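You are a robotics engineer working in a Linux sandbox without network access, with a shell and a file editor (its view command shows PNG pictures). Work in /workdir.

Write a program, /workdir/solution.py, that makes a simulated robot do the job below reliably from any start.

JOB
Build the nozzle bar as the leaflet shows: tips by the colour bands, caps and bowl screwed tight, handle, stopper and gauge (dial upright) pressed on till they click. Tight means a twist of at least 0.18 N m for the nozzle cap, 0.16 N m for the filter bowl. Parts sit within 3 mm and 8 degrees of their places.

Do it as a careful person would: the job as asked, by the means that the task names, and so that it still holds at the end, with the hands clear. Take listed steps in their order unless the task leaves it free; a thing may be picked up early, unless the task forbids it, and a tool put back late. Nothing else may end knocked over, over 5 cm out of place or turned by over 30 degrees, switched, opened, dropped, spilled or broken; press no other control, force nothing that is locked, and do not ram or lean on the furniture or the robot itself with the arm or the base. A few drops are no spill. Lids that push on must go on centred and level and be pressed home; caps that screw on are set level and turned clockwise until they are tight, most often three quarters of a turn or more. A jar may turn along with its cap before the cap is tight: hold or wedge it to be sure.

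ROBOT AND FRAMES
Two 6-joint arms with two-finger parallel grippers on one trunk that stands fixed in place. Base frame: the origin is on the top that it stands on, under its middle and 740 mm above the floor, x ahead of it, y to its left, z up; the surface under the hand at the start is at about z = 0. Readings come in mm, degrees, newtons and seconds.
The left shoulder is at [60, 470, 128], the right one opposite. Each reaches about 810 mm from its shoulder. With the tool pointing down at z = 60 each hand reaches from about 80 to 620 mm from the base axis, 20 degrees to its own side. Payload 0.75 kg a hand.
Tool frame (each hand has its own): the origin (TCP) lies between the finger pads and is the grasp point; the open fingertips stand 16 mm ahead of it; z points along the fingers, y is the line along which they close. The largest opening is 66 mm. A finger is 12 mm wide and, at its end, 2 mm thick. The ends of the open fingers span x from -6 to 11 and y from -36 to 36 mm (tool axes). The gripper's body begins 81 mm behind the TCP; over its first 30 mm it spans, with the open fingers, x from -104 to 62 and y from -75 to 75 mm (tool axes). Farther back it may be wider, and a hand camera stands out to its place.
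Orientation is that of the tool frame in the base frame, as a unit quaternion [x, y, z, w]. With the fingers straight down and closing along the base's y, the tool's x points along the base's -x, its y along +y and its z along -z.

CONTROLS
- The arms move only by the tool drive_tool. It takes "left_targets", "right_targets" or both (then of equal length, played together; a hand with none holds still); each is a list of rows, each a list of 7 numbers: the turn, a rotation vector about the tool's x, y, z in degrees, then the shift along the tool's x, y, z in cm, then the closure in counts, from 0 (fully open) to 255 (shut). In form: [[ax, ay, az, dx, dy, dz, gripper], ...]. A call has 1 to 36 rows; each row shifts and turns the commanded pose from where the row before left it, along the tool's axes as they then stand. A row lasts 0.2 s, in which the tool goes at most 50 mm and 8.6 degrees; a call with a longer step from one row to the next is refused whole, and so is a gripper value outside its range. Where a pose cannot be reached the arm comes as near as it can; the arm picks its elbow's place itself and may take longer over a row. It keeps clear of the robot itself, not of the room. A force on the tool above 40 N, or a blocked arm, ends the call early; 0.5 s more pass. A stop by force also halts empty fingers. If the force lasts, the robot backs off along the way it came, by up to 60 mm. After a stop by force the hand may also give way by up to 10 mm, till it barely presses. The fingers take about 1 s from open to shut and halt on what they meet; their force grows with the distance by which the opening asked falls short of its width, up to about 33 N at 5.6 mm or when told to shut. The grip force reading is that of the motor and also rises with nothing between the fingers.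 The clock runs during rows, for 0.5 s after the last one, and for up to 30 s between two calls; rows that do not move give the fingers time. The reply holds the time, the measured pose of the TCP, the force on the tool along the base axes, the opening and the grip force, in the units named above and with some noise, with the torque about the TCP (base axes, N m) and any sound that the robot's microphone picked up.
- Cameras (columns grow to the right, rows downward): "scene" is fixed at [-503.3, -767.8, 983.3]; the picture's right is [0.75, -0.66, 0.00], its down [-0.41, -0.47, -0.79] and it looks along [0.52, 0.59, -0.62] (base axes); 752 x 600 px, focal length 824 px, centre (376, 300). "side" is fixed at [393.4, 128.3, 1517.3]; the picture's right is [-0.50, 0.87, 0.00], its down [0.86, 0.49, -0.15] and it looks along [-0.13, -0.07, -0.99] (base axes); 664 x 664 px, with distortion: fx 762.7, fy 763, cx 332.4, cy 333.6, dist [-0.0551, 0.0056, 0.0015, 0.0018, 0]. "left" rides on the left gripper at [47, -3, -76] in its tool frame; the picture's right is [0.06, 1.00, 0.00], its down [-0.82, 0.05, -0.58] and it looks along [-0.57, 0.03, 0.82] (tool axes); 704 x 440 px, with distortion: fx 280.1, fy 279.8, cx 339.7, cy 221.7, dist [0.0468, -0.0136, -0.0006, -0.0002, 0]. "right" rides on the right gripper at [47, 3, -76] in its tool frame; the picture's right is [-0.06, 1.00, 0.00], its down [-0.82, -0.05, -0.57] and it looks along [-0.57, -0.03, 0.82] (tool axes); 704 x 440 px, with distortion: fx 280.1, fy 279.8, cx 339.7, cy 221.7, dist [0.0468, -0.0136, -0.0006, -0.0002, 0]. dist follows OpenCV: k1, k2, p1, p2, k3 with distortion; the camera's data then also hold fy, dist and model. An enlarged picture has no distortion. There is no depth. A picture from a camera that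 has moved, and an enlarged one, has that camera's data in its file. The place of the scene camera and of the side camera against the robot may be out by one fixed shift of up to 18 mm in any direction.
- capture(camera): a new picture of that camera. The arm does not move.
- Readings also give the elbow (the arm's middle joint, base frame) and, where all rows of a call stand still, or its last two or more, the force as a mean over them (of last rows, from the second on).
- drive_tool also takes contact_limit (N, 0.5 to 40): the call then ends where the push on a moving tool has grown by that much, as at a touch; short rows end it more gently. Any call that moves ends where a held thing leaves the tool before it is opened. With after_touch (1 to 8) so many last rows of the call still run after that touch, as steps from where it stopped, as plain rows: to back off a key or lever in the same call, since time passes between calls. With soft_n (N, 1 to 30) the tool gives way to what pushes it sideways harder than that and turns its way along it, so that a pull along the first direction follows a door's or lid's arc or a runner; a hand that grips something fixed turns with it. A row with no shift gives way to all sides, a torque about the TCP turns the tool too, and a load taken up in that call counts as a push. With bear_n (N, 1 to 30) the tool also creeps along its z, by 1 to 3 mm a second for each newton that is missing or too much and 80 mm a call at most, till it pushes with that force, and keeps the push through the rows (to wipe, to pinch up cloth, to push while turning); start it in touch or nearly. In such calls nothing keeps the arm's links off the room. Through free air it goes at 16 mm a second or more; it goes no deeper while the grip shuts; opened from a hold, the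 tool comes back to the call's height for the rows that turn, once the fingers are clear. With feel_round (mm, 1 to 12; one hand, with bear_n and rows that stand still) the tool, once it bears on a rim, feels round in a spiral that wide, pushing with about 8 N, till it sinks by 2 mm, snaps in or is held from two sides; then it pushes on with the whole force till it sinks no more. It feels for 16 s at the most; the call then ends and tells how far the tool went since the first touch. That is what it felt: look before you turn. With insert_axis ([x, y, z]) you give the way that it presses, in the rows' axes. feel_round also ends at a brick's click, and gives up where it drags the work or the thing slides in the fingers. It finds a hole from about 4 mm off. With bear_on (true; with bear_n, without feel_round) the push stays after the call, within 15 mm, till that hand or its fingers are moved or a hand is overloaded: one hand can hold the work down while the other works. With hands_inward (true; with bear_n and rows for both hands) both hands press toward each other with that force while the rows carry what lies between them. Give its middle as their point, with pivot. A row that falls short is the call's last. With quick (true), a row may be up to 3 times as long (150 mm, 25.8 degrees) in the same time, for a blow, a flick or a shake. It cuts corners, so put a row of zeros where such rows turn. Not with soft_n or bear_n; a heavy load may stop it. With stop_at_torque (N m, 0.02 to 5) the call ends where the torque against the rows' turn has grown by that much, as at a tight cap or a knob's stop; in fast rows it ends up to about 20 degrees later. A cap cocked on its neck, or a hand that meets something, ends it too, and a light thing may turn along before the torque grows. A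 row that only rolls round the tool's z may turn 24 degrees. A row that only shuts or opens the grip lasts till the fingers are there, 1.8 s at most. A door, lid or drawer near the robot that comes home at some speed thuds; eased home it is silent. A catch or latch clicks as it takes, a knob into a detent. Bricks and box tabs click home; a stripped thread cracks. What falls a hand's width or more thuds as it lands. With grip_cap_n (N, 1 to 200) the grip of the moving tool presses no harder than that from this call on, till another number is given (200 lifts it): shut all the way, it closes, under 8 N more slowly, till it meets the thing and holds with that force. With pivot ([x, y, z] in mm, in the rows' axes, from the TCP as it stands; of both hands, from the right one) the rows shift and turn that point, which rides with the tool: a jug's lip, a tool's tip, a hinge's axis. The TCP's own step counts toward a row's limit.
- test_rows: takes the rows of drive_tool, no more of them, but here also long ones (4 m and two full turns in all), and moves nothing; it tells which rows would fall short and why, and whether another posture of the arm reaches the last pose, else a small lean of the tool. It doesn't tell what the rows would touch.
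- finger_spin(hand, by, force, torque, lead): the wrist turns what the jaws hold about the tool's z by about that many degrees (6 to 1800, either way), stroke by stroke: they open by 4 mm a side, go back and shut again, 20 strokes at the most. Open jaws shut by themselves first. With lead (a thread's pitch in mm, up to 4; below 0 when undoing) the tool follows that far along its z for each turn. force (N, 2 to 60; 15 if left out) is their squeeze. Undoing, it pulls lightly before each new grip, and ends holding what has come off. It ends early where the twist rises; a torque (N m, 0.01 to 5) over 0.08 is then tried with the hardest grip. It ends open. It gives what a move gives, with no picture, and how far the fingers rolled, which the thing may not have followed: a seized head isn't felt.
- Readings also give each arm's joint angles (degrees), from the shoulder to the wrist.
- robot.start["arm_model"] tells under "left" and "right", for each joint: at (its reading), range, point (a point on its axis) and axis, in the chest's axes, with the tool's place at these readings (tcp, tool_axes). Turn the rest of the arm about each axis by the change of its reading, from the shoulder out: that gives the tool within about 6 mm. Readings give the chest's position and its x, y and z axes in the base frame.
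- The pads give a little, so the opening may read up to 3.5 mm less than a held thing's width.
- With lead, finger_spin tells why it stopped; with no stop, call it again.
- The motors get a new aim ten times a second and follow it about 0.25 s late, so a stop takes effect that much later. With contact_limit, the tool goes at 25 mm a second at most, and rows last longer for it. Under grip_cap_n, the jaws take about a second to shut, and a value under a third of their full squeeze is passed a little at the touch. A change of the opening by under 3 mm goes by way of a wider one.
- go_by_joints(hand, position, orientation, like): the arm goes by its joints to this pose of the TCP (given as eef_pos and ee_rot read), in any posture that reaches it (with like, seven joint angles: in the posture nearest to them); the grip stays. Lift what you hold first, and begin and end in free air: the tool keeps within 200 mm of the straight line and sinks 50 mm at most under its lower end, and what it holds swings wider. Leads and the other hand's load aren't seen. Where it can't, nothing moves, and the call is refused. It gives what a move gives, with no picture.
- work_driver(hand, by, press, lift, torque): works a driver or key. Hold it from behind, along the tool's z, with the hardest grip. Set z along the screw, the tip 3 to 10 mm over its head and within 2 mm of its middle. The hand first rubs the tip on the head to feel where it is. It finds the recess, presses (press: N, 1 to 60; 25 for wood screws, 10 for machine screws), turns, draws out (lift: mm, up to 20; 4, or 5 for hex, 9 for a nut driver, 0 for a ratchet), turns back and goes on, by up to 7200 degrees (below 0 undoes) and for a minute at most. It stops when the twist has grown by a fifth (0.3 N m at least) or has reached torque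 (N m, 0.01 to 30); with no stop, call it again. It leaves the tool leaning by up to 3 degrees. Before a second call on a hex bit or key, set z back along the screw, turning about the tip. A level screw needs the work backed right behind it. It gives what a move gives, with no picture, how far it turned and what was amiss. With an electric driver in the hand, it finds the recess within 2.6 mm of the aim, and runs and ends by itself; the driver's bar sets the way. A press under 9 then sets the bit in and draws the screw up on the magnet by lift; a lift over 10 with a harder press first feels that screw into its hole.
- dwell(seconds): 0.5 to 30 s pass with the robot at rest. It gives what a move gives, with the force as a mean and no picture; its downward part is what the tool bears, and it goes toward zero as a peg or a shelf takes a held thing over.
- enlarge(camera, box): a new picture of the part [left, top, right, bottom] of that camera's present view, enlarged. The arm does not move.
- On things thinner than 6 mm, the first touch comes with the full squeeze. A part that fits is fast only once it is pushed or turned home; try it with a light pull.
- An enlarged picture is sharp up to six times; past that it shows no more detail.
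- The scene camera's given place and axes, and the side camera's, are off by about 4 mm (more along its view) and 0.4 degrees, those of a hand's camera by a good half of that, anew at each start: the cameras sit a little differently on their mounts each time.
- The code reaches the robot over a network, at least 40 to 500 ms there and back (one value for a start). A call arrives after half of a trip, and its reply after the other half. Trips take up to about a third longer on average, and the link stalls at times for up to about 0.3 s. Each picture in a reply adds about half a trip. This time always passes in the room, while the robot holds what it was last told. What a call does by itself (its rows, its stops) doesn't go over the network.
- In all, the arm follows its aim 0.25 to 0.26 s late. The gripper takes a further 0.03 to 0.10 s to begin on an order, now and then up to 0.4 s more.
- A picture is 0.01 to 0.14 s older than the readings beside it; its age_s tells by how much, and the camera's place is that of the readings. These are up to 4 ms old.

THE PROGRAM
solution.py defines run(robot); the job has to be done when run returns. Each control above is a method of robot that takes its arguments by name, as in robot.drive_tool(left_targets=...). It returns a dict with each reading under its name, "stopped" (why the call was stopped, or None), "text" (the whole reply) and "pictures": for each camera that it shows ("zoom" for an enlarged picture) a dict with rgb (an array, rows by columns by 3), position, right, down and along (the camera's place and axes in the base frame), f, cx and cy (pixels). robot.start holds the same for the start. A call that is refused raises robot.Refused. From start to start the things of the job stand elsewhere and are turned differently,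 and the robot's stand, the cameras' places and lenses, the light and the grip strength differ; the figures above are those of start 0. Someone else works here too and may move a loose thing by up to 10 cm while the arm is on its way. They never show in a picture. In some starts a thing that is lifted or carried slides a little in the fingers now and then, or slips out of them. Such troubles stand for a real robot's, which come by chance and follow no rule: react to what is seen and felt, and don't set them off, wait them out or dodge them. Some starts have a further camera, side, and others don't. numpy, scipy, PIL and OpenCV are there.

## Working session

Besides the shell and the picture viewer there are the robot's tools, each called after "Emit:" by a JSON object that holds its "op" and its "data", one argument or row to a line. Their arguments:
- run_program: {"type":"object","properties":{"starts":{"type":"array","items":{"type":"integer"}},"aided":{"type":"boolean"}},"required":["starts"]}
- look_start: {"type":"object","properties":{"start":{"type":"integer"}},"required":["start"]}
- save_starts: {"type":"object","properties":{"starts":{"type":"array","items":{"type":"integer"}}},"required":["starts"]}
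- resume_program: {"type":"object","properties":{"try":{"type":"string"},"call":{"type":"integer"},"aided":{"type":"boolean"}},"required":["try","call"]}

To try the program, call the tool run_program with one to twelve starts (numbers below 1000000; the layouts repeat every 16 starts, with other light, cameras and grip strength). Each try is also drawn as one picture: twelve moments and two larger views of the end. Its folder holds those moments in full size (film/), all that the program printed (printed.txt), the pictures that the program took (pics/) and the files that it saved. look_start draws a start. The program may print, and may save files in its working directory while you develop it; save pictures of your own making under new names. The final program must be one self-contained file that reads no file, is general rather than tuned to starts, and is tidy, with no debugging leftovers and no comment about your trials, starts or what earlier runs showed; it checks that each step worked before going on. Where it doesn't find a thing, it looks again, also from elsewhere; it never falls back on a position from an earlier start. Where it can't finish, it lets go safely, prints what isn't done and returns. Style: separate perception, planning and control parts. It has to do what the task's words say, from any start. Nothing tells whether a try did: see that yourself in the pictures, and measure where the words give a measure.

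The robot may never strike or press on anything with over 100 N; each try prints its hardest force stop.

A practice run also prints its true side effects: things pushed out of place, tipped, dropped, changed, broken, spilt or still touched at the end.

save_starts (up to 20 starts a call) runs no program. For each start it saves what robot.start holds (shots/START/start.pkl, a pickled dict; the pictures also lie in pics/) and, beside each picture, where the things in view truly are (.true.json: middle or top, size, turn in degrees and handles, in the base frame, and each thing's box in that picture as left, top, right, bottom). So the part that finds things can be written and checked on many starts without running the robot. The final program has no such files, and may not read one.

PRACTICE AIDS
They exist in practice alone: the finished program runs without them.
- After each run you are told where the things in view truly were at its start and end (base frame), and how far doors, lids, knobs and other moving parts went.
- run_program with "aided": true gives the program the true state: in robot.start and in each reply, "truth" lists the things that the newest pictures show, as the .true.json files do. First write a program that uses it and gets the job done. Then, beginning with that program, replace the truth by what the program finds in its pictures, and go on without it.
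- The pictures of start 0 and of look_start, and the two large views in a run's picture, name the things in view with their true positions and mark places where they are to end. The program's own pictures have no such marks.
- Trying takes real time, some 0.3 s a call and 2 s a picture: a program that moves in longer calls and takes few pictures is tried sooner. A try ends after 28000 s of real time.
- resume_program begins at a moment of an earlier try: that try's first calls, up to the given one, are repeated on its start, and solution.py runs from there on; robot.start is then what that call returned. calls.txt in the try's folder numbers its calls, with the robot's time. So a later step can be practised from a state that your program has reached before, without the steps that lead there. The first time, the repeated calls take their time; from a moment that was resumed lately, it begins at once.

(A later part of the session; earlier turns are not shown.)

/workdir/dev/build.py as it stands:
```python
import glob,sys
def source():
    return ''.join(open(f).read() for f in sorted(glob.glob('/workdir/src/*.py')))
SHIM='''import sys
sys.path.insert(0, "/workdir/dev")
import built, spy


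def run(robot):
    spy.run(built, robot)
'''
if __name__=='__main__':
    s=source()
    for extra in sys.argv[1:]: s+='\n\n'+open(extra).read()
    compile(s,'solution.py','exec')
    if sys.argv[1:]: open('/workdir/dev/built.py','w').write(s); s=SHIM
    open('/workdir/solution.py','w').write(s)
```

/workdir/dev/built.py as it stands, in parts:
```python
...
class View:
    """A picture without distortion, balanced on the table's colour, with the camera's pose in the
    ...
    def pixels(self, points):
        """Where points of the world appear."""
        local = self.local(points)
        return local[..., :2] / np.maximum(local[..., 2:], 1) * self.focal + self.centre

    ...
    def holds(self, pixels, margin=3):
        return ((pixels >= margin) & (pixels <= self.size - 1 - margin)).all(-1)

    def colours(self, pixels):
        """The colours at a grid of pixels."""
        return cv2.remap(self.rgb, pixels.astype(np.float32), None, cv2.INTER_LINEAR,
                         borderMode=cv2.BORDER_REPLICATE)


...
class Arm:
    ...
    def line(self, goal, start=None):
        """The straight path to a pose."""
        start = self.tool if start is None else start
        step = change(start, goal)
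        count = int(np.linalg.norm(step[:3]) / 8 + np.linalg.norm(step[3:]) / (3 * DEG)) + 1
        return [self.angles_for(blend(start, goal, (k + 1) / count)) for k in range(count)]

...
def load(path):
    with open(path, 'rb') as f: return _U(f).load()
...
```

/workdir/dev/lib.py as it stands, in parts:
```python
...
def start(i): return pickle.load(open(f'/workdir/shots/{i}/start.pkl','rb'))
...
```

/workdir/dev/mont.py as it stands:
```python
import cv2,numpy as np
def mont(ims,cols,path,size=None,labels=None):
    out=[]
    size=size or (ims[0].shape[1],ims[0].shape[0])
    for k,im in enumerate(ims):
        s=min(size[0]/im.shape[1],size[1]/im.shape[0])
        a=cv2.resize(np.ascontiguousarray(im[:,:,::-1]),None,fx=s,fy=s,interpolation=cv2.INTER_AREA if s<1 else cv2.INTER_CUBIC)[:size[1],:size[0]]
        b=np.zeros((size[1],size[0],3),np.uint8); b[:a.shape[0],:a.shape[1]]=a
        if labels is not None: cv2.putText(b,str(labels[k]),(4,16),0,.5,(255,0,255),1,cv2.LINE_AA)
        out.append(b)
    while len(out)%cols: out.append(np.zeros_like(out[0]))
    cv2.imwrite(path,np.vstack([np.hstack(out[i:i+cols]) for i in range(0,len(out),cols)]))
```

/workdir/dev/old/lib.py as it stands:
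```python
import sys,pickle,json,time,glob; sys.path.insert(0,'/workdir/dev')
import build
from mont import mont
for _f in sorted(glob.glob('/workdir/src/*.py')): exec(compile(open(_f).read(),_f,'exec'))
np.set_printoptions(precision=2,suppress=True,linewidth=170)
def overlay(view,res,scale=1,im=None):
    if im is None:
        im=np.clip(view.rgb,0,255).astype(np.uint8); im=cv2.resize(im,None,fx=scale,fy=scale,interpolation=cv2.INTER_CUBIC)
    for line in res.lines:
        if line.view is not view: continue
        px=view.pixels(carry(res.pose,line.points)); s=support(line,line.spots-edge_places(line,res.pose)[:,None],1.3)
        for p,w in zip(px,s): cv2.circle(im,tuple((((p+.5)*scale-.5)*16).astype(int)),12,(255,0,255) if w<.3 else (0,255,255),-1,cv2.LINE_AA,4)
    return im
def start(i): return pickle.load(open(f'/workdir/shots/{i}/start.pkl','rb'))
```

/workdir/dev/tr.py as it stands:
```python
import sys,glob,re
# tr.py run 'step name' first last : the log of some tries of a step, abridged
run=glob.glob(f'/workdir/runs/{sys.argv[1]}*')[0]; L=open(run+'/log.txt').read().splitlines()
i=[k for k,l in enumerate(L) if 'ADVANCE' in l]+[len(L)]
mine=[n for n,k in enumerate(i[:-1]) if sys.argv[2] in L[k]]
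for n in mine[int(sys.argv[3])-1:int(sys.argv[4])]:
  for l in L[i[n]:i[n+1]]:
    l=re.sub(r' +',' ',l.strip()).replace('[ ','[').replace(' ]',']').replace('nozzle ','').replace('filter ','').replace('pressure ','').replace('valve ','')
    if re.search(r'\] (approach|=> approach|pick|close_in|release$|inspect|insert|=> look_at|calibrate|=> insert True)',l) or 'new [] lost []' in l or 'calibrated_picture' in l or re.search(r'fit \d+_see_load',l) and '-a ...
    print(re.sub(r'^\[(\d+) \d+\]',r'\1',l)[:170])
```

```bash
cd /workdir/dev; ls ../runs/032_start80/ | grep -E '^o0(13[0-2]|16[0-9]|17[0-9]|18[0-9]|2[6-9][0-9])' | tr '\n' ' '; ls ../runs/032_start80/film ../runs/032_start80/pics | head -30; cat ../src/57_world* ../src/50_survey*; python3 tr.py '032_start80' 'strainer 4' 7 10 | grep -v -E 'FOLLOW|SIGHT|sight_socket|stops so far' | cut -c1-160 | head -60
```

```text
o0130_125_calibrated_picture.jpg o0130_126_stock.jpg o0132_127_calibrated_picture.jpg o0132_128_stock.jpg o0162_157_inspect.jpg o0162_158_inspect.jpg o0162_159_inspect.jpg o0166_160_calibrated_picture.jpg o0166_161_stock.jpg o0167_162_examine.jpg o0169_163_calibrated_picture.jpg o0172_164_pinpoint.jpg o0180_165_calibrated_picture.jpg o0180_166_stock.jpg o0184_167_calibrated_picture.jpg o0184_168_stock.jpg o0185_169_examine.jpg o0188_170_pinpoint.jpg o0261_197_calibrated_picture.jpg o0261_198_stock.jpg o0264_199_calibrated_picture.jpg o0264_200_stock.jpg o0265_201_examine.jpg o0267_202_calibrated_picture.jpg o0270_203_pinpoint.jpg o0275_204_calibrated_picture.jpg o0275_205_stock.jpg o0279_206_calibrated_picture.jpg o0279_207_stock.jpg o0280_208_examine.jpg o0283_209_pinpoint.jpg o0291_210_calibrated_picture.jpg o0291_211_stock.jpg o0294_212_calibrated_picture.jpg o0294_213_stock.jpg o0295_214_examine.jpg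 o0297_215_calibrated_picture.jpg ../runs/032_start80/film:
00_0s.png
01_50s.png
02_106s.png
03_152s.png
04_246s.png
05_392s.png
06_608s.png
07_789s.png
08_972s.png
09_1134s.png
10_1400s.png
11_1704s.png

../runs/032_start80/pics:
000_left.json
000_left.png
000_right.json
000_right.png
000_scene.json
000_scene.png
000_side.json
000_side.png
003_zoom.json
003_zoom.png
008_zoom.json
008_zoom.png
011_scene.json
011_scene.png
012_side.json
class World:
    """What is known of the table: the fixed things, the parts in the bar and the loose parts."""

    def __init__(self):
        self.base = np.eye(4)
        self.bar = self.bands = self.bar_model = self.rack = self.leaflet = None
        self.fitted, self.loose, self.mirages = [], [], []

    # ----- the fixed things

    def spot_bar(self, views):
        self.bar = spot_bar(views)
        self.read_bands(views)

    def read_bands(self, views):
        self.bands = band_colours(views, self.bar)
        self.bar_model = bar_solids(self.bands)

    def spot_furniture(self, views):
        views = [view.without(placed(self.bar_model, self.bar)) for view in views]
        self.leaflet = spot_leaflet(views)
        rack = spot_rack([view.without(placed(LEAFLET, self.leaflet)) for view in views])
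        self.rack = rack @ frame(R=rot(EZ * np.pi * (rack[:3, 1] @ self.bar[:3, 1] < 0)))

    def fit_furniture(self, views):
        self.read_bands(views)
        self.spot_furniture(views)
        bar = placed(self.bar_model, self.bar)
        self.rack = fit_level(views, RACK, self.rack, 8, 1.5, bar)
        self.leaflet = fit_level(views, LEAFLET, self.leaflet, 15, 4, bar)

    def follow_rack(self, view):
        """Keeps up with the rack, which may get pushed along with what stands in it."""
        others = [entry for entry in self.solids() if entry[0] not in RACK]
        if len(Outline(view, RACK, self.rack, others, 5, 0.2).points) > 120:
            found = fit_about(view, RACK, self.rack, spread((6, 6, 1.5), (0.3, 0.3, 1.5)), 20, others)
            level = frame((*found.pose[:2, 3], 0), rot(EZ * heading(found.pose[:3, 0])))
            if found.score > 0.42 and np.linalg.norm(change(self.rack, level) * (1, 1, 0, 0, 0, 200)) > 4:
                for part in self.loose:
                    if beside_rack(self.rack, part.middle) < 0:
                        part.pose = level @ inverse(self.rack) @ part.pose
                self.rack = level

    @property
    def furniture(self):
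        return [entry for solids, pose in ((ROBOT, self.base), (RACK, self.rack), (LEAFLET, self.leaflet))
                if pose is not None for entry in placed(solids, pose)]

    def solids(self, without=None, loose=True):
        parts = self.fitted + (self.loose if loose else [])
        return (self.furniture + placed(self.bar_model, self.bar)
                + [entry for part in parts if part is not without for entry in part.solids])

    def fit_bar(self, view, covariance, others=(), guess=None):
        parts = [entry for part in self.fitted + self.loose for entry in part.solids]
        return fit(view, self.bar_model, self.bar if guess is None else guess, covariance,
                   self.furniture + parts + list(others))

    def under_bar(self, point):
        x, y, z = carry(inverse(self.bar), point)
        return abs(x) < BEAM_HALF and BEAM_YS[0] < y < BEAM_YS[1] and z < BEAM_FOOT - 4

    # ----- the parts

    def forget(self, part):
        self.loose = [other for other in self.loose if other is not part]
        self.fitted = [other for other in self.fitted if other is not part]

    def is_plausible(self, part):
        """Whether a loose part can be where it seems: within reach, not inside a fixed thing, and
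        not where a close look has twice shown none."""
        fixed = [entry for entry in self.solids(loose=False) if entry[0] not in RACK]
        points = np.vstack([carry(part.pose, part.kind.corners), part.middle])
        return (min(np.linalg.norm(part.middle - carry(self.base, foot)) for foot in ARM_FEET) < 760
                and distance_to(fixed, points).min() > -7
                and sum(other.kind is part.kind and np.linalg.norm(other.middle - part.middle) < 40
                        for other in self.mirages) < 2)

    def note(self, part):
        """Adds a loose part, unless a nearer camera has seen one in that place."""
        rivals = [other for other in self.loose
                  if np.linalg.norm(other.middle - part.middle) < 0.5 * (other.kind.width + part.kind.width)]
        if all(other.seen_from > part.seen_from for other in rivals):
            self.loose = [other for other in self.loose if other not in rivals] + [part]

    def in_pocket(self, part):
        return part.kind is STOPPER and np.linalg.norm(change(self.rack @ STOPPER_POCKET, part.pose)[:3]) < 8

    def take_stock(self, view):
        """Brings the list of loose parts up to date with a view."""
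        self.follow_rack(view)
        fixed = self.solids(loose=False)
        self.loose = [part for part in self.loose if not is_gone(view, part, fixed)]
        filled = pocket_is_filled(view, self.rack, fixed)
        if filled is not None:
            self.loose = [part for part in self.loose if not self.in_pocket(part)]
            self.loose += [Part(STOPPER, self.rack @ STOPPER_POCKET, 0)] if filled else []
        for kinds, pixel in blobs(view, fixed):
            if not any(part.kind in kinds and part.seen_from < np.linalg.norm(part.middle - view.eye) + 20
                       and np.linalg.norm(view.ground(pixel, part.middle[2]) - part.middle)
                       < part.kind.reach + 0.025 * np.linalg.norm(part.middle - view.eye)
                       for part in self.loose):
                others = [entry for part in self.loose if part.kind not in kinds for entry in part.solids]
                part = recognise(view, pixel, kinds, fixed + others, self.rack)
                if part and self.is_plausible(part):
                    self.note(part)
# ======================================================================================
# Perception: finding the fixed things
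# ======================================================================================

TABLE_XS, TABLE_YS = (-60, 860), (-760, 760)
BAND_COLOURS = tuple(TIPS)


def best_placement(views, probes, headings, step):
    """The level pose at which a model's probes best match the views; a probe is (points, paints, weight)."""
    margin = 400
    xs, ys = (np.arange(low - margin, high + margin, step) for low, high in (TABLE_XS, TABLE_YS))
    ground = np.stack([*np.meshgrid(xs, ys, indexing="ij"), np.zeros((len(xs), len(ys)))], -1)
    inner, layers = margin // step, []
    for points, paints, weight in probes:
        for height in np.unique(points[:, 2]):
            layer = 0
            for view in views:
                pixels = view.pixels(ground + height * EZ)
                layer = layer + paint_map(tone(view.colours(pixels)), *paints) * view.holds(pixels)
            layers.append((cv2.blur(layer, (2, 2)) * weight / len(points), points[points[:, 2] == height]))
    best = (-np.inf, None)
    for turn in headings:
        total = 0
        for layer, points in layers:
            for dx, dy in np.rint((points @ rot(EZ * turn).T)[:, :2] / step).astype(int) + inner:
                total = total + layer[dx:dx + len(xs) - 2 * inner, dy:dy + len(ys) - 2 * inner]
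        i, j = np.unravel_index(total.argmax(), total.shape)
        if total[i, j] > best[0]:
            best = (total[i, j], frame((xs[i + inner], ys[j + inner], 0), rot(EZ * turn)))
    return best[1]


def grid(xs, ys, zs):
    return np.array(list(itertools.product(xs, ys, zs)), float)


def spot_bar(views):
    between = (-210, -140, -70, 0, 70, 140, 205)
    probes = [(grid((-13, 13), NECK_YS, [BAR_TOP]), BAND_COLOURS, 1.0),
              (grid([0], between, [BAR_TOP]), ["grey"], 1.0),
              (grid([0], between, [BAR_TOP]), BAND_COLOURS, -1.0),
              (grid((-8, 8), [STOPPER_Y], [PORT_TOP]), ["red"], 0.3),
              (grid([0], (285, 298), [40]), ["brass"], 0.3)]
    return best_placement(views, probes, np.arange(-180, 180, 1.5) * DEG, 5)


def spot_rack(views):
    along = np.linspace(-1, 1, 12) * (RACK_HALF[1] - 8)
    probes = [(grid((-13, 13), along, [RACK_TOP]), ["white"], 1.0),
              (grid((-45, 45), along, [RACK_TOP]), ["white"], -1.0),
              (grid([0], np.array([-1, 1]) * (RACK_HALF[1] + 18), [RACK_TOP]), ["white"], -0.2)]
    return best_placement(views, probes, np.arange(-90, 90, 1.5) * DEG, 5)


def spot_leaflet(views):
    def on_sheet(ys, ups):
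        return np.round([up * LEAFLET_UP + y * EY for y in ys for up in ups], 1)

    half, length = LEAFLET_HALF, LEAFLET_LENGTH
    across, upward = np.linspace(15 - half, half - 15, 5), np.linspace(15, length - 15, 4)
    probes = [(on_sheet(across, upward), ["white"], 2.0),
              (on_sheet((-half - 15, half + 15), upward), ["white"], -0.5),
              (on_sheet(across, (-15, length + 15)), ["white"], -0.5)]
    return best_placement(views, probes, np.arange(-60, 61, 3) * DEG, 8)


def fit_about(view, solids, guess, covariance, step, others=()):
    """The fit of a large thing from a guess or, if that is poor, the best one from places round it."""
    fits = []
    for offset in sorted(grid((0, -step, step), (0, -step, step), [0]), key=np.linalg.norm):
        fits.append(fit(view, solids, guess @ frame(offset), covariance, others, passes=4))
        if fits[-1].score > 0.42:
            break
    return max(fits, key=lambda found: found.score * min(found.count, 150))


def fit_level(views, solids, pose, shift, turn_deg, others):
    """Fits a thing that stands level on the table to several views."""
    free = [0, 1, 5]
    for share in (1, 0.3):
        covariance = spread((shift * share, shift * share, 1.5), (0.3, 0.3, turn_deg * share))
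        information, pull = np.linalg.inv(covariance), np.zeros(6)
        for view in views:
            found = fit(view, solids, pose, covariance, others)
            if found.score > 0.3:
                weight = np.linalg.inv(found.covariance + spread(1, 0.2))
                information, pull = information + weight, pull + weight @ change(pose, found.pose)
        x, y, turn = np.linalg.solve(information[np.ix_(free, free)], pull[free])
        pose = pose @ frame((x, y, 0), rot(EZ * turn))
    return pose


def band_colours(views, bar):
    """The colour of the band at each neck, from the points of it that nothing hides."""
    scene, colours = placed(bar_solids(["grey"] * len(NECK_YS)), bar), []
    for y in NECK_YS:
        points = carry(bar, grid((-12, -8, 8, 12), (y - 11, y + 11), [BAR_TOP]))
        votes = np.zeros(len(BAND_COLOURS))
        for view in views:
            pixels, sights = view.pixels(points), points - view.eye
            clear = view.holds(pixels) & (view.cast(scene, unit(sights))[0] > np.linalg.norm(sights, axis=1) - 3)
            tones = tone(view.colours(pixels[None]))[0]
            votes += [paint_map(tones, colour) @ (clear * view.scale(points)) for colour in BAND_COLOURS]
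        colours.append(BAND_COLOURS[votes.argmax()])
    return colours
261 ==== ADVANCE strainer 4 try 7
261 choose_grasp G(right lean31 w20 o35 c23.8) (2.7s)
261 move right [490.5 -191.7 81.1] t180.0 y150.0 None
265 examine 201 strainer@[479.5 -180.8 7.] t83.6 y-10.4 moved [1.2 -1.1 2.7]
265 choose_grasp G(right lean32 w20 o35 c23.7) (3.6s)
265 move right [531.7 -234. 49.8] t128.0 y-45.5 None
270 fit 203_pinpoint score 0.00 n 153 chg [0.1 0.1 0. -0.6 0.1 0.]
strainer 4: the strainer has moved
270 recover strainer 4
272 look_at (489.41, -191.10, 19.50) 150
272 move right [504.6 -199.9 169.5] t180.0 y-30.0 None
275 ==== ADVANCE strainer 4 try 8
275 choose_grasp G(right lean39 w20 o35 c24.0) (3.6s)
275 move right [530.5 -232.8 51.6] t135.0 y134.5 None
280 examine 208 strainer@[478.2 -179.9 4.2] t82.8 y-57.3 moved [-1.3 0.9 -2.6]
280 choose_grasp G(right lean38 w20 o35 c23.3) (2.6s)
283 fit 209_pinpoint score 0.54 n 181 chg [0.3 -0.1 -0.1 0. 0.1 -0.]
284 settle miss [-15.8 12.5 -20.9] F [6.3 -5.9 32.7]
285 SAID drive_tool: stopped in row 4 (right hand): the force on the tool passed its limit at 44 N (the readings are from after the stop); the commanded pose is
286 SAID drive_tool: stopped in row 6 (right hand): the force on the tool changed by as much as was asked; the commanded pose now lies on the row's line, as far
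286 reach_down False miss [-27.7 20.7 -33.7] F [-0.5 -0.4 3.8]
strainer 4: the fingers haven't got the strainer as they should
286 recover strainer 4
288 look_at (490.62, -192.16, 19.50) 150
288 move right [475.5 -183.4 169.5] t180.0 y150.0 None
291 ==== ADVANCE strainer 4 try 9
291 choose_grasp G(right lean65 w20 o35 c7.2) (2.8s)
291 move right [490.4 -191.9 81.2] t180.0 y150.0 None
295 examine 214 strainer@[479.4 -180.7 7.2] t83.6 y-76.5 moved [1.3 -0.7 2.8]
295 choose_grasp G(right lean66 w20 o35 c7.0) (3.6s)
295 move right [510.5 -212.3 69.3] t162.0 y-45.5 None
300 fit 216_pinpoint score 0.51 n 190 chg [1.8 -0.6 -1.5 -0. -0.9 -0.]
301 settle miss [-0.4 -0.2 0.6] F [0.3 1.3 1.4]
302 settle miss [-0.6 0.4 -0.] F [1.2 -0.3 1.1]
303 shift F [0.2 -0.2 1.5] z 18.9 open 34.8
304 shift F [1.5 -1.4 7.1] z 18.6 open 34.5
304 reach_down True miss [-0.3 0.3 1.6] F [1.5 -1.4 7.1]
305 grip F [1.2 -0.9 7.2] z 18.8 open 17.2
305 => close_in strainer@[478. -180.2 5.3] t82.7 y-73.3
307 see_load hold [-23.5 0.7 20.6] t113.7 y7.4
307 choose_placing P(True [385. 5. 54.] t0.0 y-7.5 c25.9) (1.3s)
307 move right [375.6 5.6 125.8] t113.7 y-7.9 strainer@[-23.5 0.7 20.6] t113.7 y7.4
309 see_load hold [-23.4 0.7 20.4] t113.9 y7.4
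312 settle miss [-0.4 -0.1 0.1] F [-0.4 -0.5 0.6]
313 see_load hold [-23.5 0.6 20.4] t113.7 y7.5
320 settle miss [-0. -1.2 -0.2] F [0.6 3.3 -1.1]
323 see_load hold [-23.5 0.6 20.4] t113.6 y7.5
324 settle miss [-0. 0.4 -1.5] F [-0.5 -0.5 -1.3]
327 see_load hold [-23.4 0.6 19.7] t113.1 y7.7
330 => release strainer@[386.3 6.2 59.5] t0.7 y-8.0
331 fit 237_inspect score 0.46 n 484 chg [1.5 0.3 1.5 0.3 -0.4 -0.2]
331 fit 238_inspect score 0.76 n 147 chg [0.2 0.9 0. -0.2 -0.1 -0.]
331 fit 239_inspect score 0.76 n 147 chg [0.2 -0.3 -4.8 -0.1 -1.2 0.]
```

```bash
cd /workdir/dev; cat ../src/30_models*; python3 - <<'EOF'
import cv2,glob
from mont import mont
r='/workdir/runs/032_start80/'
fs=[r+'pics/000_side.png',r+'pics/000_scene.png',r+'o0169_163_calibrated_picture.jpg',r+'o0180_166_stock.jpg',r+'film/05_392s.png',r+'o0184_168_stock.jpg']
mont([cv2.imread(f)[:,:,::-1] for f in fs],3,'/workdir/pics/s.png',(660,520))
EOF
```

```text
# ======================================================================================
# Models of the things
# ======================================================================================

# The bar's axes: origin on the table under its middle, y along it to the filter, z up.
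BEAM_HALF, BEAM_YS, BEAM_FOOT, BAR_TOP = 16.1, (-263.4, 277.5), 19.5, 50.0
NECK_YS, NECK_TOP = (105.0, 35.0, -35.0, -105.0), 78.0
FILTER_Y, FILTER_TOP = 245.0, 70.0
STEM_Y, STEM_FOOT, STEM_TOP = 170.0, 64.0, 78.5
GAUGE_Y, STOPPER_Y, PORT_TOP = -175.0, -240.0, 66.7
BRACKET_YS = (-207.4, 205.0)


def bar_solids(bands):
    """The bare bar with these colours of the bands."""
    def post(y, *profile):
        return Lathe(*profile, at=frame((0, y, 0)))

    top = BAR_TOP
    solids = [
        rounded_beam(BEAM_HALF, BEAM_YS, (BEAM_FOOT, top), 4, "grey"),
        post(FILTER_Y, (0, 30), (26, 30, "grey"), (26, 56, "grey"), (19.9, 56, "grey"),
             (19.9, FILTER_TOP - 1.2, "grey"), (19, FILTER_TOP - 0.2, "grey"), (13, FILTER_TOP - 0.2, "grey"),
             (13, 56, "hole"), (0, 56, "hole")),
        post(STEM_Y, (0, top), (13, top, "grey"), (13, STEM_FOOT, "grey"), (4, STEM_FOOT, "grey"),
             (4, STEM_TOP - 1, "steel"), (3, STEM_TOP, "steel"), (0, STEM_TOP, "steel")),
        Lathe((0, 277.5), (7.8, 277.5, "brass"), (7.8, 309, "brass"), (0, 309, "brass"),
              at=frame((0, 0, 35), rot(-EX * np.pi / 2)))]
    for y, (half, *zs) in itertools.product(BRACKET_YS, ((39, 0, 4), (17.5, 4, BEAM_FOOT - 0.1))):
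        solids.append(box((-half, half), (y - 11, y + 11), zs, "grey"))
    for y, colour in zip(NECK_YS, bands):
        solids.append(rounded_beam(BEAM_HALF + 0.05, (y - 14.6, y + 14.6), (BEAM_FOOT - 0.05, top + 0.05), 4, colour))
        solids.append(post(y, (0, top), (10.8, top, "grey"), (10.8, NECK_TOP - 1, "grey"),
                           (10.1, NECK_TOP - 0.3, "grey"), (7.5, NECK_TOP - 0.3, "grey"),
                           (7.5, top + 1, "hole"), (0, top + 1, "hole")))
    for y, radius, bore, colour in ((GAUGE_Y, 9, 4.3, "blue"), (STOPPER_Y, 11, 6.3, "red")):
        solids.append(post(y, (0, top), (radius, top, "grey"), (radius, PORT_TOP - 2.8, "grey"),
                           (radius, PORT_TOP, colour), (bore, PORT_TOP, colour), (bore, top + 1, "hole"),
                           (0, top + 1, "hole")))
    return solids


# The rack's axes: origin on the table under its middle, y along it as on the bar.
RACK_HALF, RACK_TOP, STOPPER_POCKET_Y = (22.5, 245.5), 18.0, -55.0
POCKETS = {225: 7.4, 185: 7.4, 145: 5.4, 105: 5.4, 65: 5.4, 5: 4.4, -55: 6.4, -95: 5.4, -135: 5.4, -175: 7.4, -215: 7.4}
RACK = [box((-RACK_HALF[0], RACK_HALF[0]), (-RACK_HALF[1], RACK_HALF[1]), (0, RACK_TOP), "white"),
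        *[Lathe((0, 0), (radius, 0, "pocket"), (radius, 0.1, "pocket"), (0, 0.1, "pocket"), at=frame((0, y, RACK_TOP)))
          for y, radius in POCKETS.items()]]

# The leaflet's axes: origin at the middle of its lower edge, y along that, leaning toward x.
LEAFLET_HALF, LEAFLET_LENGTH = 212.0, 305.0
LEAFLET_UP = np.array([np.sin(30 * DEG), 0, np.cos(30 * DEG)])
LEAFLET = [Block([corner + y * EY for corner in (0 * EX, LEAFLET_UP * LEAFLET_LENGTH, 200 * EX)
                  for y in (-LEAFLET_HALF, LEAFLET_HALF)], "white")]


def pillar(radius, height, at):
    return Lathe((0, 0), (radius, 0, "finger"), (radius, height, "finger"), (0, height, "finger"), at=at)


# The robot's trunk and the pedestals of its arms, in its base frame.
ARM_FEET = ((60, 470, 0), (60, -470, 0))
ROBOT = [pillar(48, 30, frame()), pillar(38, 105, frame()),
         pillar(26, 700, frame((0, 0, 90), rot(-EY * 19 * DEG))),
         *[pillar(radius, height, frame(foot)) for foot in ARM_FEET for radius, height in ((104, 22), (62, 165))]]


def finger_solids(opening, *sections):
    """Both fingers in the tool's axes; a section is (z, least and most x, least and most y)."""
    return [Block([(x, side * (opening / 2 + y), z) for z, xs, ys in pair for x in xs for y in ys], "finger")
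            for side in (-1, 1) for pair in zip(sections, sections[1:])]


FULL_OPENING = 66.0
FINGER_TIP = (14.2, (-0.55, 9.4), (-0.4, 1.3))
FINGER_OUTLINE = (FINGER_TIP, (-26.8, (-15.8, 11.7), (3.8, 35.6)))
FINGER_BULK = (FINGER_TIP, (-27, (-16, 18), (3.5, 20)), (-64, (-34, 34), (5, 27)))
# The pads reach beyond what shows of the fingers.
PAD_END, PAD_XS = 16.7, (-5.5, 10.0)


@dataclass(eq=False)
class Kind:
    """A kind of part. Its axes: origin at the middle of its foot, z up when it is in place."""
    name: str
    paint: str  # by which it is spotted
    solids: list
    tilts: tuple  # at which it can rest on the table, in degrees about its y
    width: float  # between the fingers
    pinch: float  # the height on its axis at which it is gripped
    pad: tuple  # where that point lies in the tool's axes
    turns: int = 0  # how many ways round are right for it; 0 for any
    pocket: float = 6.0  # the height of its foot when it stands in the rack
    slack: float = 0.25  # how far its true outline may be from the model's
    deepest: float = -np.inf  # the height on its axis above which the fingers clear a flange

    def __post_init__(self):
        self.corners = np.vstack([solid.corners for solid in self.solids])
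        self.height = self.corners[:, 2].max()
        self.middle = self.height / 2 * EZ
        self.reach = np.linalg.norm(self.corners - self.middle, axis=1).max()
        self.flip = frame(2 * self.middle, rot(EY * np.pi))

    def resting(self, tilt_deg, turn):
        """A pose in which it rests on the table with its middle over the origin."""
        R = rot(EZ * turn) @ rot(EY * tilt_deg * DEG)
        return frame((*-(R @ self.middle)[:2], -(self.corners @ R[2]).min()), R)


def nozzle_tip(paint):
    return Kind(f"{paint} tip", paint, [Lathe(
        (0, 0), (5, 0, paint), (5, 6, paint), (9.9, 6, paint), (9.9, 8.8, paint), (6.7, 8.8, paint),
        (6.6, 19.5, paint), (4.15, 25, paint), (1.1, 25, paint), (0, 25, "hole"))],
        tilts=(0, 105, 51), width=13.3, pinch=17.5, pad=(2.5, 0, 12.5), pocket=12, deepest=10.6)


TIPS = {paint: nozzle_tip(paint) for paint in ("blue", "yellow", "red")}
FLANGE_WIDTH, FLANGE_HEIGHT = 19.8, 7.4  # where a tip is gripped if the fingers come from its foot
STRAINER = Kind("strainer", "green", [Lathe(
    (0, 0), (6.2, 0, "mesh"), (6.9, 0.7, "mesh"), (6.9, 24, "mesh"), (9.8, 24, "green"), (9.8, 32, "green"),
    (5.4, 32, "green"), (5.4, 24, "green"), (0, 24, "grey"))],
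    tilts=(0, 84, 180), width=19.6, pinch=28, pad=(2.5, 0, 11.2))
CAP = Kind("nozzle cap", "black", [Lathe(
    (0, 20), (11.3, 20, "dark"), (11.3, 0, "dark"), (15.6, 0, "black"), (15.6, 22.6, "black"),
    (14.2, 24, "black"), (7, 24, "black"), (7, 20, "dark"), (0, 20, "dark"))],
    tilts=(0, 90, 180), width=32, pinch=14, pad=(0.5, 0, 8.2), slack=0.5)
SCREEN = Kind("filter screen", "orange", [Lathe(
    (0, 0), (10.5, 0, "orange"), (12, 1.5, "orange"), (12, 5, "orange"), (12, 53, "mesh"),
    (12, 56.5, "orange"), (10.5, 58, "orange"), (0, 58, "orange"))],
    tilts=(0, 90), width=24, pinch=47, pad=(1.5, 0, 7.2))
BOWL = Kind("filter bowl", "glass", [Lathe((0, 0), (24.6, 0, "glass"), (24.6, 60, "glass"), (0, 60, "glass"))],
            tilts=(0, 90), width=49.3, pinch=45, pad=(0.5, 0, 5.2), slack=0.5)
HANDLE = Kind("valve handle", "red", [
    Lathe((0, 13), (4.3, 13, "bore"), (4.3, 0, "bore"), (11, 0, "red"), (11, 16, "red"), (0, 16, "red")),
    *[rounded_beam(5.3, ys, (0.3, 15.9), 1.5, "red") for ys in ((-27.5, -8), (8, 27.5))]],
    tilts=(0, 90, 180), width=22, pinch=9, pad=(2, 0, 9.7), turns=2)
GAUGE = Kind("pressure gauge", "black", [Lathe(
    (0, 0), (3.3, 0, "brass"), (4, 0.7, "brass"), (4, 12, "brass"), (7, 12, "brass"), (7, 22, "brass"),
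    (22, 22, "black"), (22, 40, "black"), (19.6, 40, "black"), (0, 40, "white"))],
    tilts=(0, 50, 90, 180), width=44, pinch=31, pad=(1.5, 0, 7.2), turns=1)
STOPPER = Kind("stopper", "white", [Lathe(
    (0, 0), (5, 0, "plug"), (6, 1, "plug"), (6, 12, "plug"), (9.5, 12, "plug"), (9.5, 26.3, "knob"),
    (7.9, 28, "knob"), (0, 28, "plug"))],
    tilts=(0, 90, 180), width=19, pinch=22, pad=(2, 0, 9.2))
STOPPER_POCKET = frame((0, STOPPER_POCKET_Y, STOPPER.pocket))
KINDS = [STRAINER, *TIPS.values(), CAP, SCREEN, BOWL, HANDLE, GAUGE, STOPPER]
HANDLE_SPAN = 55.0


@dataclass(eq=False)
class Part:
    kind: Kind
    pose: np.ndarray
    seen_from: float = np.inf  # the distance of the nearest camera that has seen it there
    dial_read: bool = False

    @property
    def turn_known(self):
        return self.kind is not GAUGE or self.dial_read

    @property
    def middle(self):
        return carry(self.pose, self.kind.middle)

    @property
    def solids(self):
        return placed(self.kind.solids, self.pose)
```

View /workdir/pics/s.png

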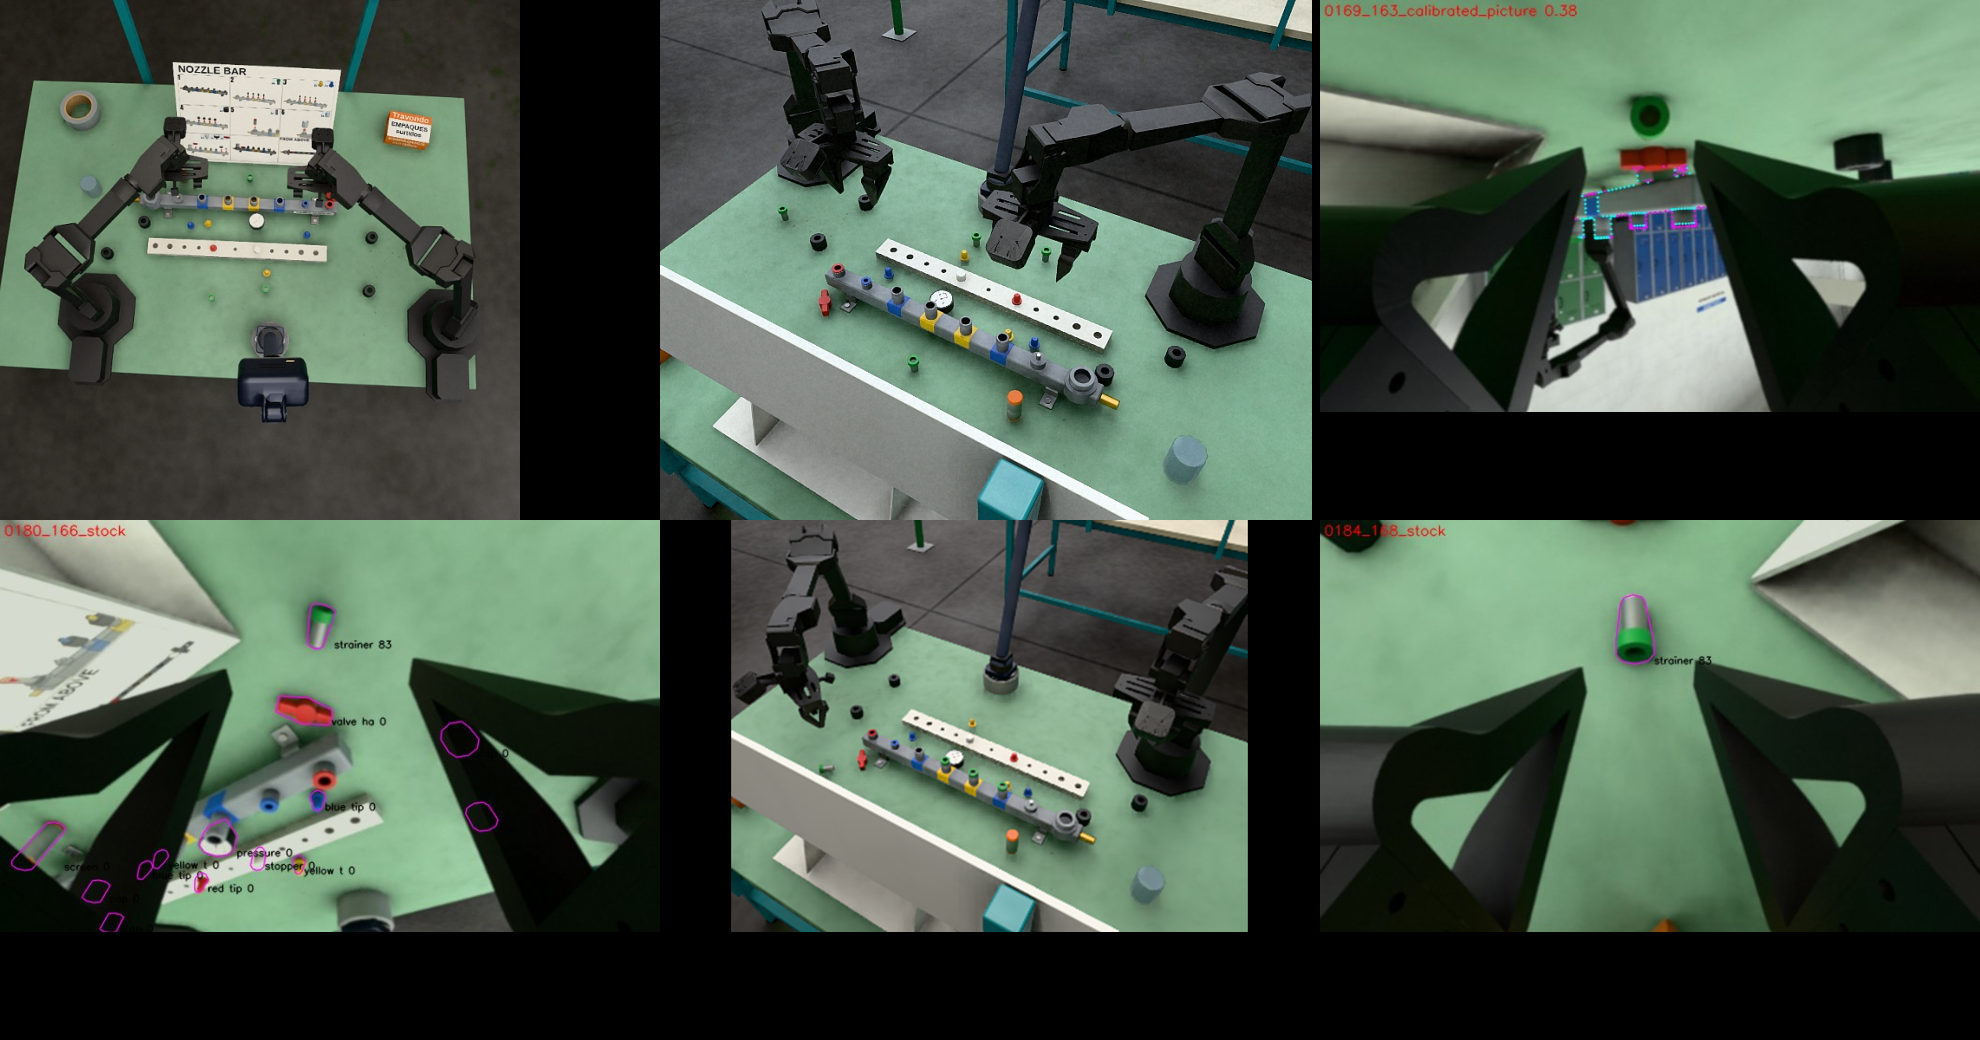

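```bash
cd /workdir/dev; cat lib.py | head -70; python3 - <<'EOF'
import json,glob
names=set()
for f in glob.glob('/workdir/shots/*/pics/*.true.json')+glob.glob('/workdir/shots/*/*.true.json'):
    d=json.load(open(f))
    for t in (d if isinstance(d,list) else d.get('things',[])): names.add(t.get('name') or t.get('what'))
print(names)
EOF
cat ../src/40_fit* | head -120
```

```text
import sys,pickle,json,time,glob,os; sys.path.insert(0,'/workdir/dev')
import build
from mont import mont
for _f in sorted(glob.glob('/workdir/src/*.py')): exec(compile(open(_f).read(),_f,'exec'))
_log=open('/workdir/dev/x_log.py').read()
exec(compile(_log[:_log.index('def _tag')],'/workdir/dev/x_log.py','exec'))
exec(_log[_log.index('def _brief'):_log.index('def traced')]); exec(_log[_log.index('def draw_parts'):_log.index('_take =')])
np.set_printoptions(precision=2,suppress=True,linewidth=170)
def start(i): return pickle.load(open(f'/workdir/shots/{i}/start.pkl','rb'))
class FakeRobot:
    def __init__(s,i): s.start=start(i)
NAMES={'strainer':STRAINER,'blue nozzle tip':TIPS['blue'],'yellow nozzle tip':TIPS['yellow'],'filter screen':SCREEN,'nozzle cap':CAP,'filter bowl':BOWL,'valve handle':HANDLE,'pressure gauge':GAUGE,'drain stopper':STOPPER}
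def true_things(i): return json.load(open(f'/workdir/shots/{i%16}/pics/000_scene.true.json'))['things']
BARS=[(370,95),(420,45),(420,-55),(420,45),(420,45),(370,-5),(420,-5),(370,95),(370,-5),(370,95),(420,95),(420,-55),(420,45),(320,45),(270,-5),(370,-5)]
def true_bar(i): return frame((*BARS[i%16],0))
brief=_brief
def load_job(path):
    job=load(path)
    for s,n in zip(job.steps,job_steps(job.world.bands)): s.rims=n.rims; s.__dict__.pop('entry',0)
    return job
{'strainer', 'blue nozzle tip', 'valve handle', 'nozzle cap', 'pressure gauge', 'filter screen', 'filter bowl', 'yellow nozzle tip'}
# ======================================================================================
# Perception: pictures, and fitting a model's edges to them
# ======================================================================================

def tone(rgb):
    """Logarithmic lightness and two colour shares; shade changes mainly the first."""
    red, green, blue = rgb[..., 0], rgb[..., 1], rgb[..., 2]
    top = np.maximum(np.maximum(red, green), np.maximum(blue, 0))
    light = np.log(0.5 * top + np.maximum(red + green + blue, 0) / 6 + 15)
    return np.stack([light, (red - green) / (top + 35), (blue - green) / (top + 35)], -1)


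def likeness(seen, expected, light=0.45):
    """From 0 to 1: how well seen tones agree with expected ones."""
    off = seen - expected
    width = 0.07 + 0.13 * np.hypot(expected[..., 1], expected[..., 2]) + 0.08 * (expected[..., 0] < 4.3)
    miss = (off[..., 0] / light) ** 2 + (off[..., 1] ** 2 + off[..., 2] ** 2) / width ** 2
    return 1 / (1 + (miss / 4) ** 2)


def paint_map(tones, *paints):
    """How much each pixel looks like one of these paints, lit from above or from the side."""
    return np.max([likeness(tones, tone(colour).astype(np.float32))
                   for paint in paints for colour in PALETTE[PAINT[paint]]], axis=0)


def table_colour(rgb, guess=None):
    """The table's colour in a picture: the commonest one that is near the guess."""
    pixels = cv2.resize(rgb, None, fx=0.2, fy=0.2, interpolation=cv2.INTER_AREA).reshape(-1, 3)
    tones = tone(pixels.astype(float))
    colour = TABLE_COLOUR if guess is None else guess
    for width in (0.15, 0.08, 0.05) if guess is None else (0.05,):
        alike = (np.linalg.norm(tones[:, 1:] - tone(colour)[1:], axis=1) < width) & (tones[:, 0] > 4.4)
        if alike.mean() > 0.03:
            lit = tones[:, 0] >= np.quantile(tones[alike, 0], 0.3)
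            colour = np.median(pixels[alike & lit], axis=0)
    return colour


class View:
    """A picture without distortion, balanced on the table's colour, with the camera's pose in the
    world and the solids that ride in front of its lens."""

    def __init__(self, picture, table=None):
        rgb = picture["rgb"]
        self.size = np.array(rgb.shape[1::-1])
        self.focal = np.array([picture["f"], picture.get("fy", picture["f"])], float)
        self.centre = np.array([picture["cx"], picture["cy"]], float) - 0.5
        self.table = table_colour(rgb, table)
        if np.any(picture.get("dist", 0)):
            K = np.array([[self.focal[0], 0, self.centre[0]], [0, self.focal[1], self.centre[1]], [0, 0, 1]])
            zoom = 1 + max(picture["dist"][0], 0)
            self.focal *= zoom
            maps = cv2.initUndistortRectifyMap(K, np.array(picture["dist"], float), None, K * (zoom, zoom, 1),
                                               rgb.shape[1::-1], cv2.CV_32FC1)
            rgb = cv2.remap(rgb, *maps, cv2.INTER_CUBIC, borderMode=cv2.BORDER_REPLICATE)
        gain = (TABLE_COLOUR / self.table).astype(np.float32)
        self.rgb = cv2.GaussianBlur(rgb * gain, (0, 0), 0.6)
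        axes = np.array([picture["right"], picture["down"], picture["along"]], float).T
        self.camera = frame(picture["position"], Rotation.from_matrix(axes).as_matrix())
        self.riders = []

    @property
    def eye(self):
        return self.camera[:3, 3]

    def local(self, points):
        return (np.asarray(points, float) - self.eye) @ self.camera[:3, :3]

    def pixels(self, points):
        """Where points of the world appear."""
        local = self.local(points)
        return local[..., :2] / np.maximum(local[..., 2:], 1) * self.focal + self.centre

    def scale(self, points):
        """Pixels for a millimetre at these points."""
        return self.focal[0] / np.maximum(self.local(points)[..., 2], 20)

    def rays(self, pixels):
        flat = (np.asarray(pixels, float) - self.centre) / self.focal
        return unit(np.concatenate([flat, np.ones_like(flat[..., :1])], -1)) @ self.camera[:3, :3].T

    def ground(self, pixel, height):
        """The point at this height that appears at the pixel."""
        ray = self.rays(pixel)
        return self.eye + ray * (height - self.eye[2]) / min(ray[2], -0.05)

    def cast(self, scene, rays):
        return cast(scene + [(solid, self.camera @ T) for solid, T in self.riders], self.eye, rays)

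    def without(self, scene):
        """A copy in which these solids and the riders are painted over with the table's colour."""
        pixels = np.stack(np.meshgrid(*(np.arange(0, size, 4) for size in self.size)), -1)
        covered = np.uint8(self.cast(scene, self.rays(pixels).reshape(-1, 3))[3] >= 0).reshape(pixels.shape[:2])
        covered = cv2.resize(cv2.dilate(covered, np.ones((3, 3))), self.rgb.shape[1::-1])
        view = copy.copy(self)
        view.rgb = np.where(covered[..., None], np.float32(TABLE_COLOUR), self.rgb)
        return view

    def looks_down_on(self, point):
        """Whether a point is seen steeply enough to tell where on the table it lies."""
        return self.eye[2] - point[2] > 0.38 * np.linalg.norm(point - self.eye) - 35

    def holds(self, pixels, margin=3):
        return ((pixels >= margin) & (pixels <= self.size - 1 - margin)).all(-1)

    def colours(self, pixels):
        """The colours at a grid of pixels."""
        return cv2.remap(self.rgb, pixels.astype(np.float32), None, cv2.INTER_LINEAR,
                         borderMode=cv2.BORDER_REPLICATE)


def expected_tone(paint, normal):
    lit = np.clip(normal[:, 2:], -0.3, 1)
    return tone(PALETTE[paint, 0] * lit + PALETTE[paint, 1] * (1 - lit))


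class Outline:
    """The edges of a model that other solids don't hide in a view: points in the model's axes,
    directions across the edges in the picture, and for both sides the tone expected and whether
```

```bash
cd /workdir/dev; cat > t_top.py <<'EOF'
from lib import *
ims=[]
xs=np.arange(900,-100,-4.); ys=np.arange(800,-800,-4.)
G=np.stack([*np.meshgrid(xs,ys,indexing='ij'),np.zeros((len(xs),len(ys)))],-1)
for i in range(16):
    for j in (i,i+16):
        st=start(j)
        if 'side' in st['pictures']: break
    name='side' if 'side' in st['pictures'] else 'scene'
    v=View(st['pictures'][name]); px=v.pixels(G)
    im=np.clip(v.colours(px)*v.holds(px)[...,None],0,255).astype(np.uint8).copy()
    for x in (400,600,800): cv2.line(im,(0,(900-x)//4),(399,(900-x)//4),(255,0,0),1)
    for y in (-600,-400,-200,200,400,600): cv2.line(im,((800-y)//4,0),((800-y)//4,249),(255,0,0),1)
    cv2.putText(im,f'{j} {name}',(4,244),0,.5,(255,255,0),1)
    ims.append(im)
mont(ims,4,'/workdir/pics/s.png',(480,300))
EOF
python3 t_top.py
```

```text
(no output)
```

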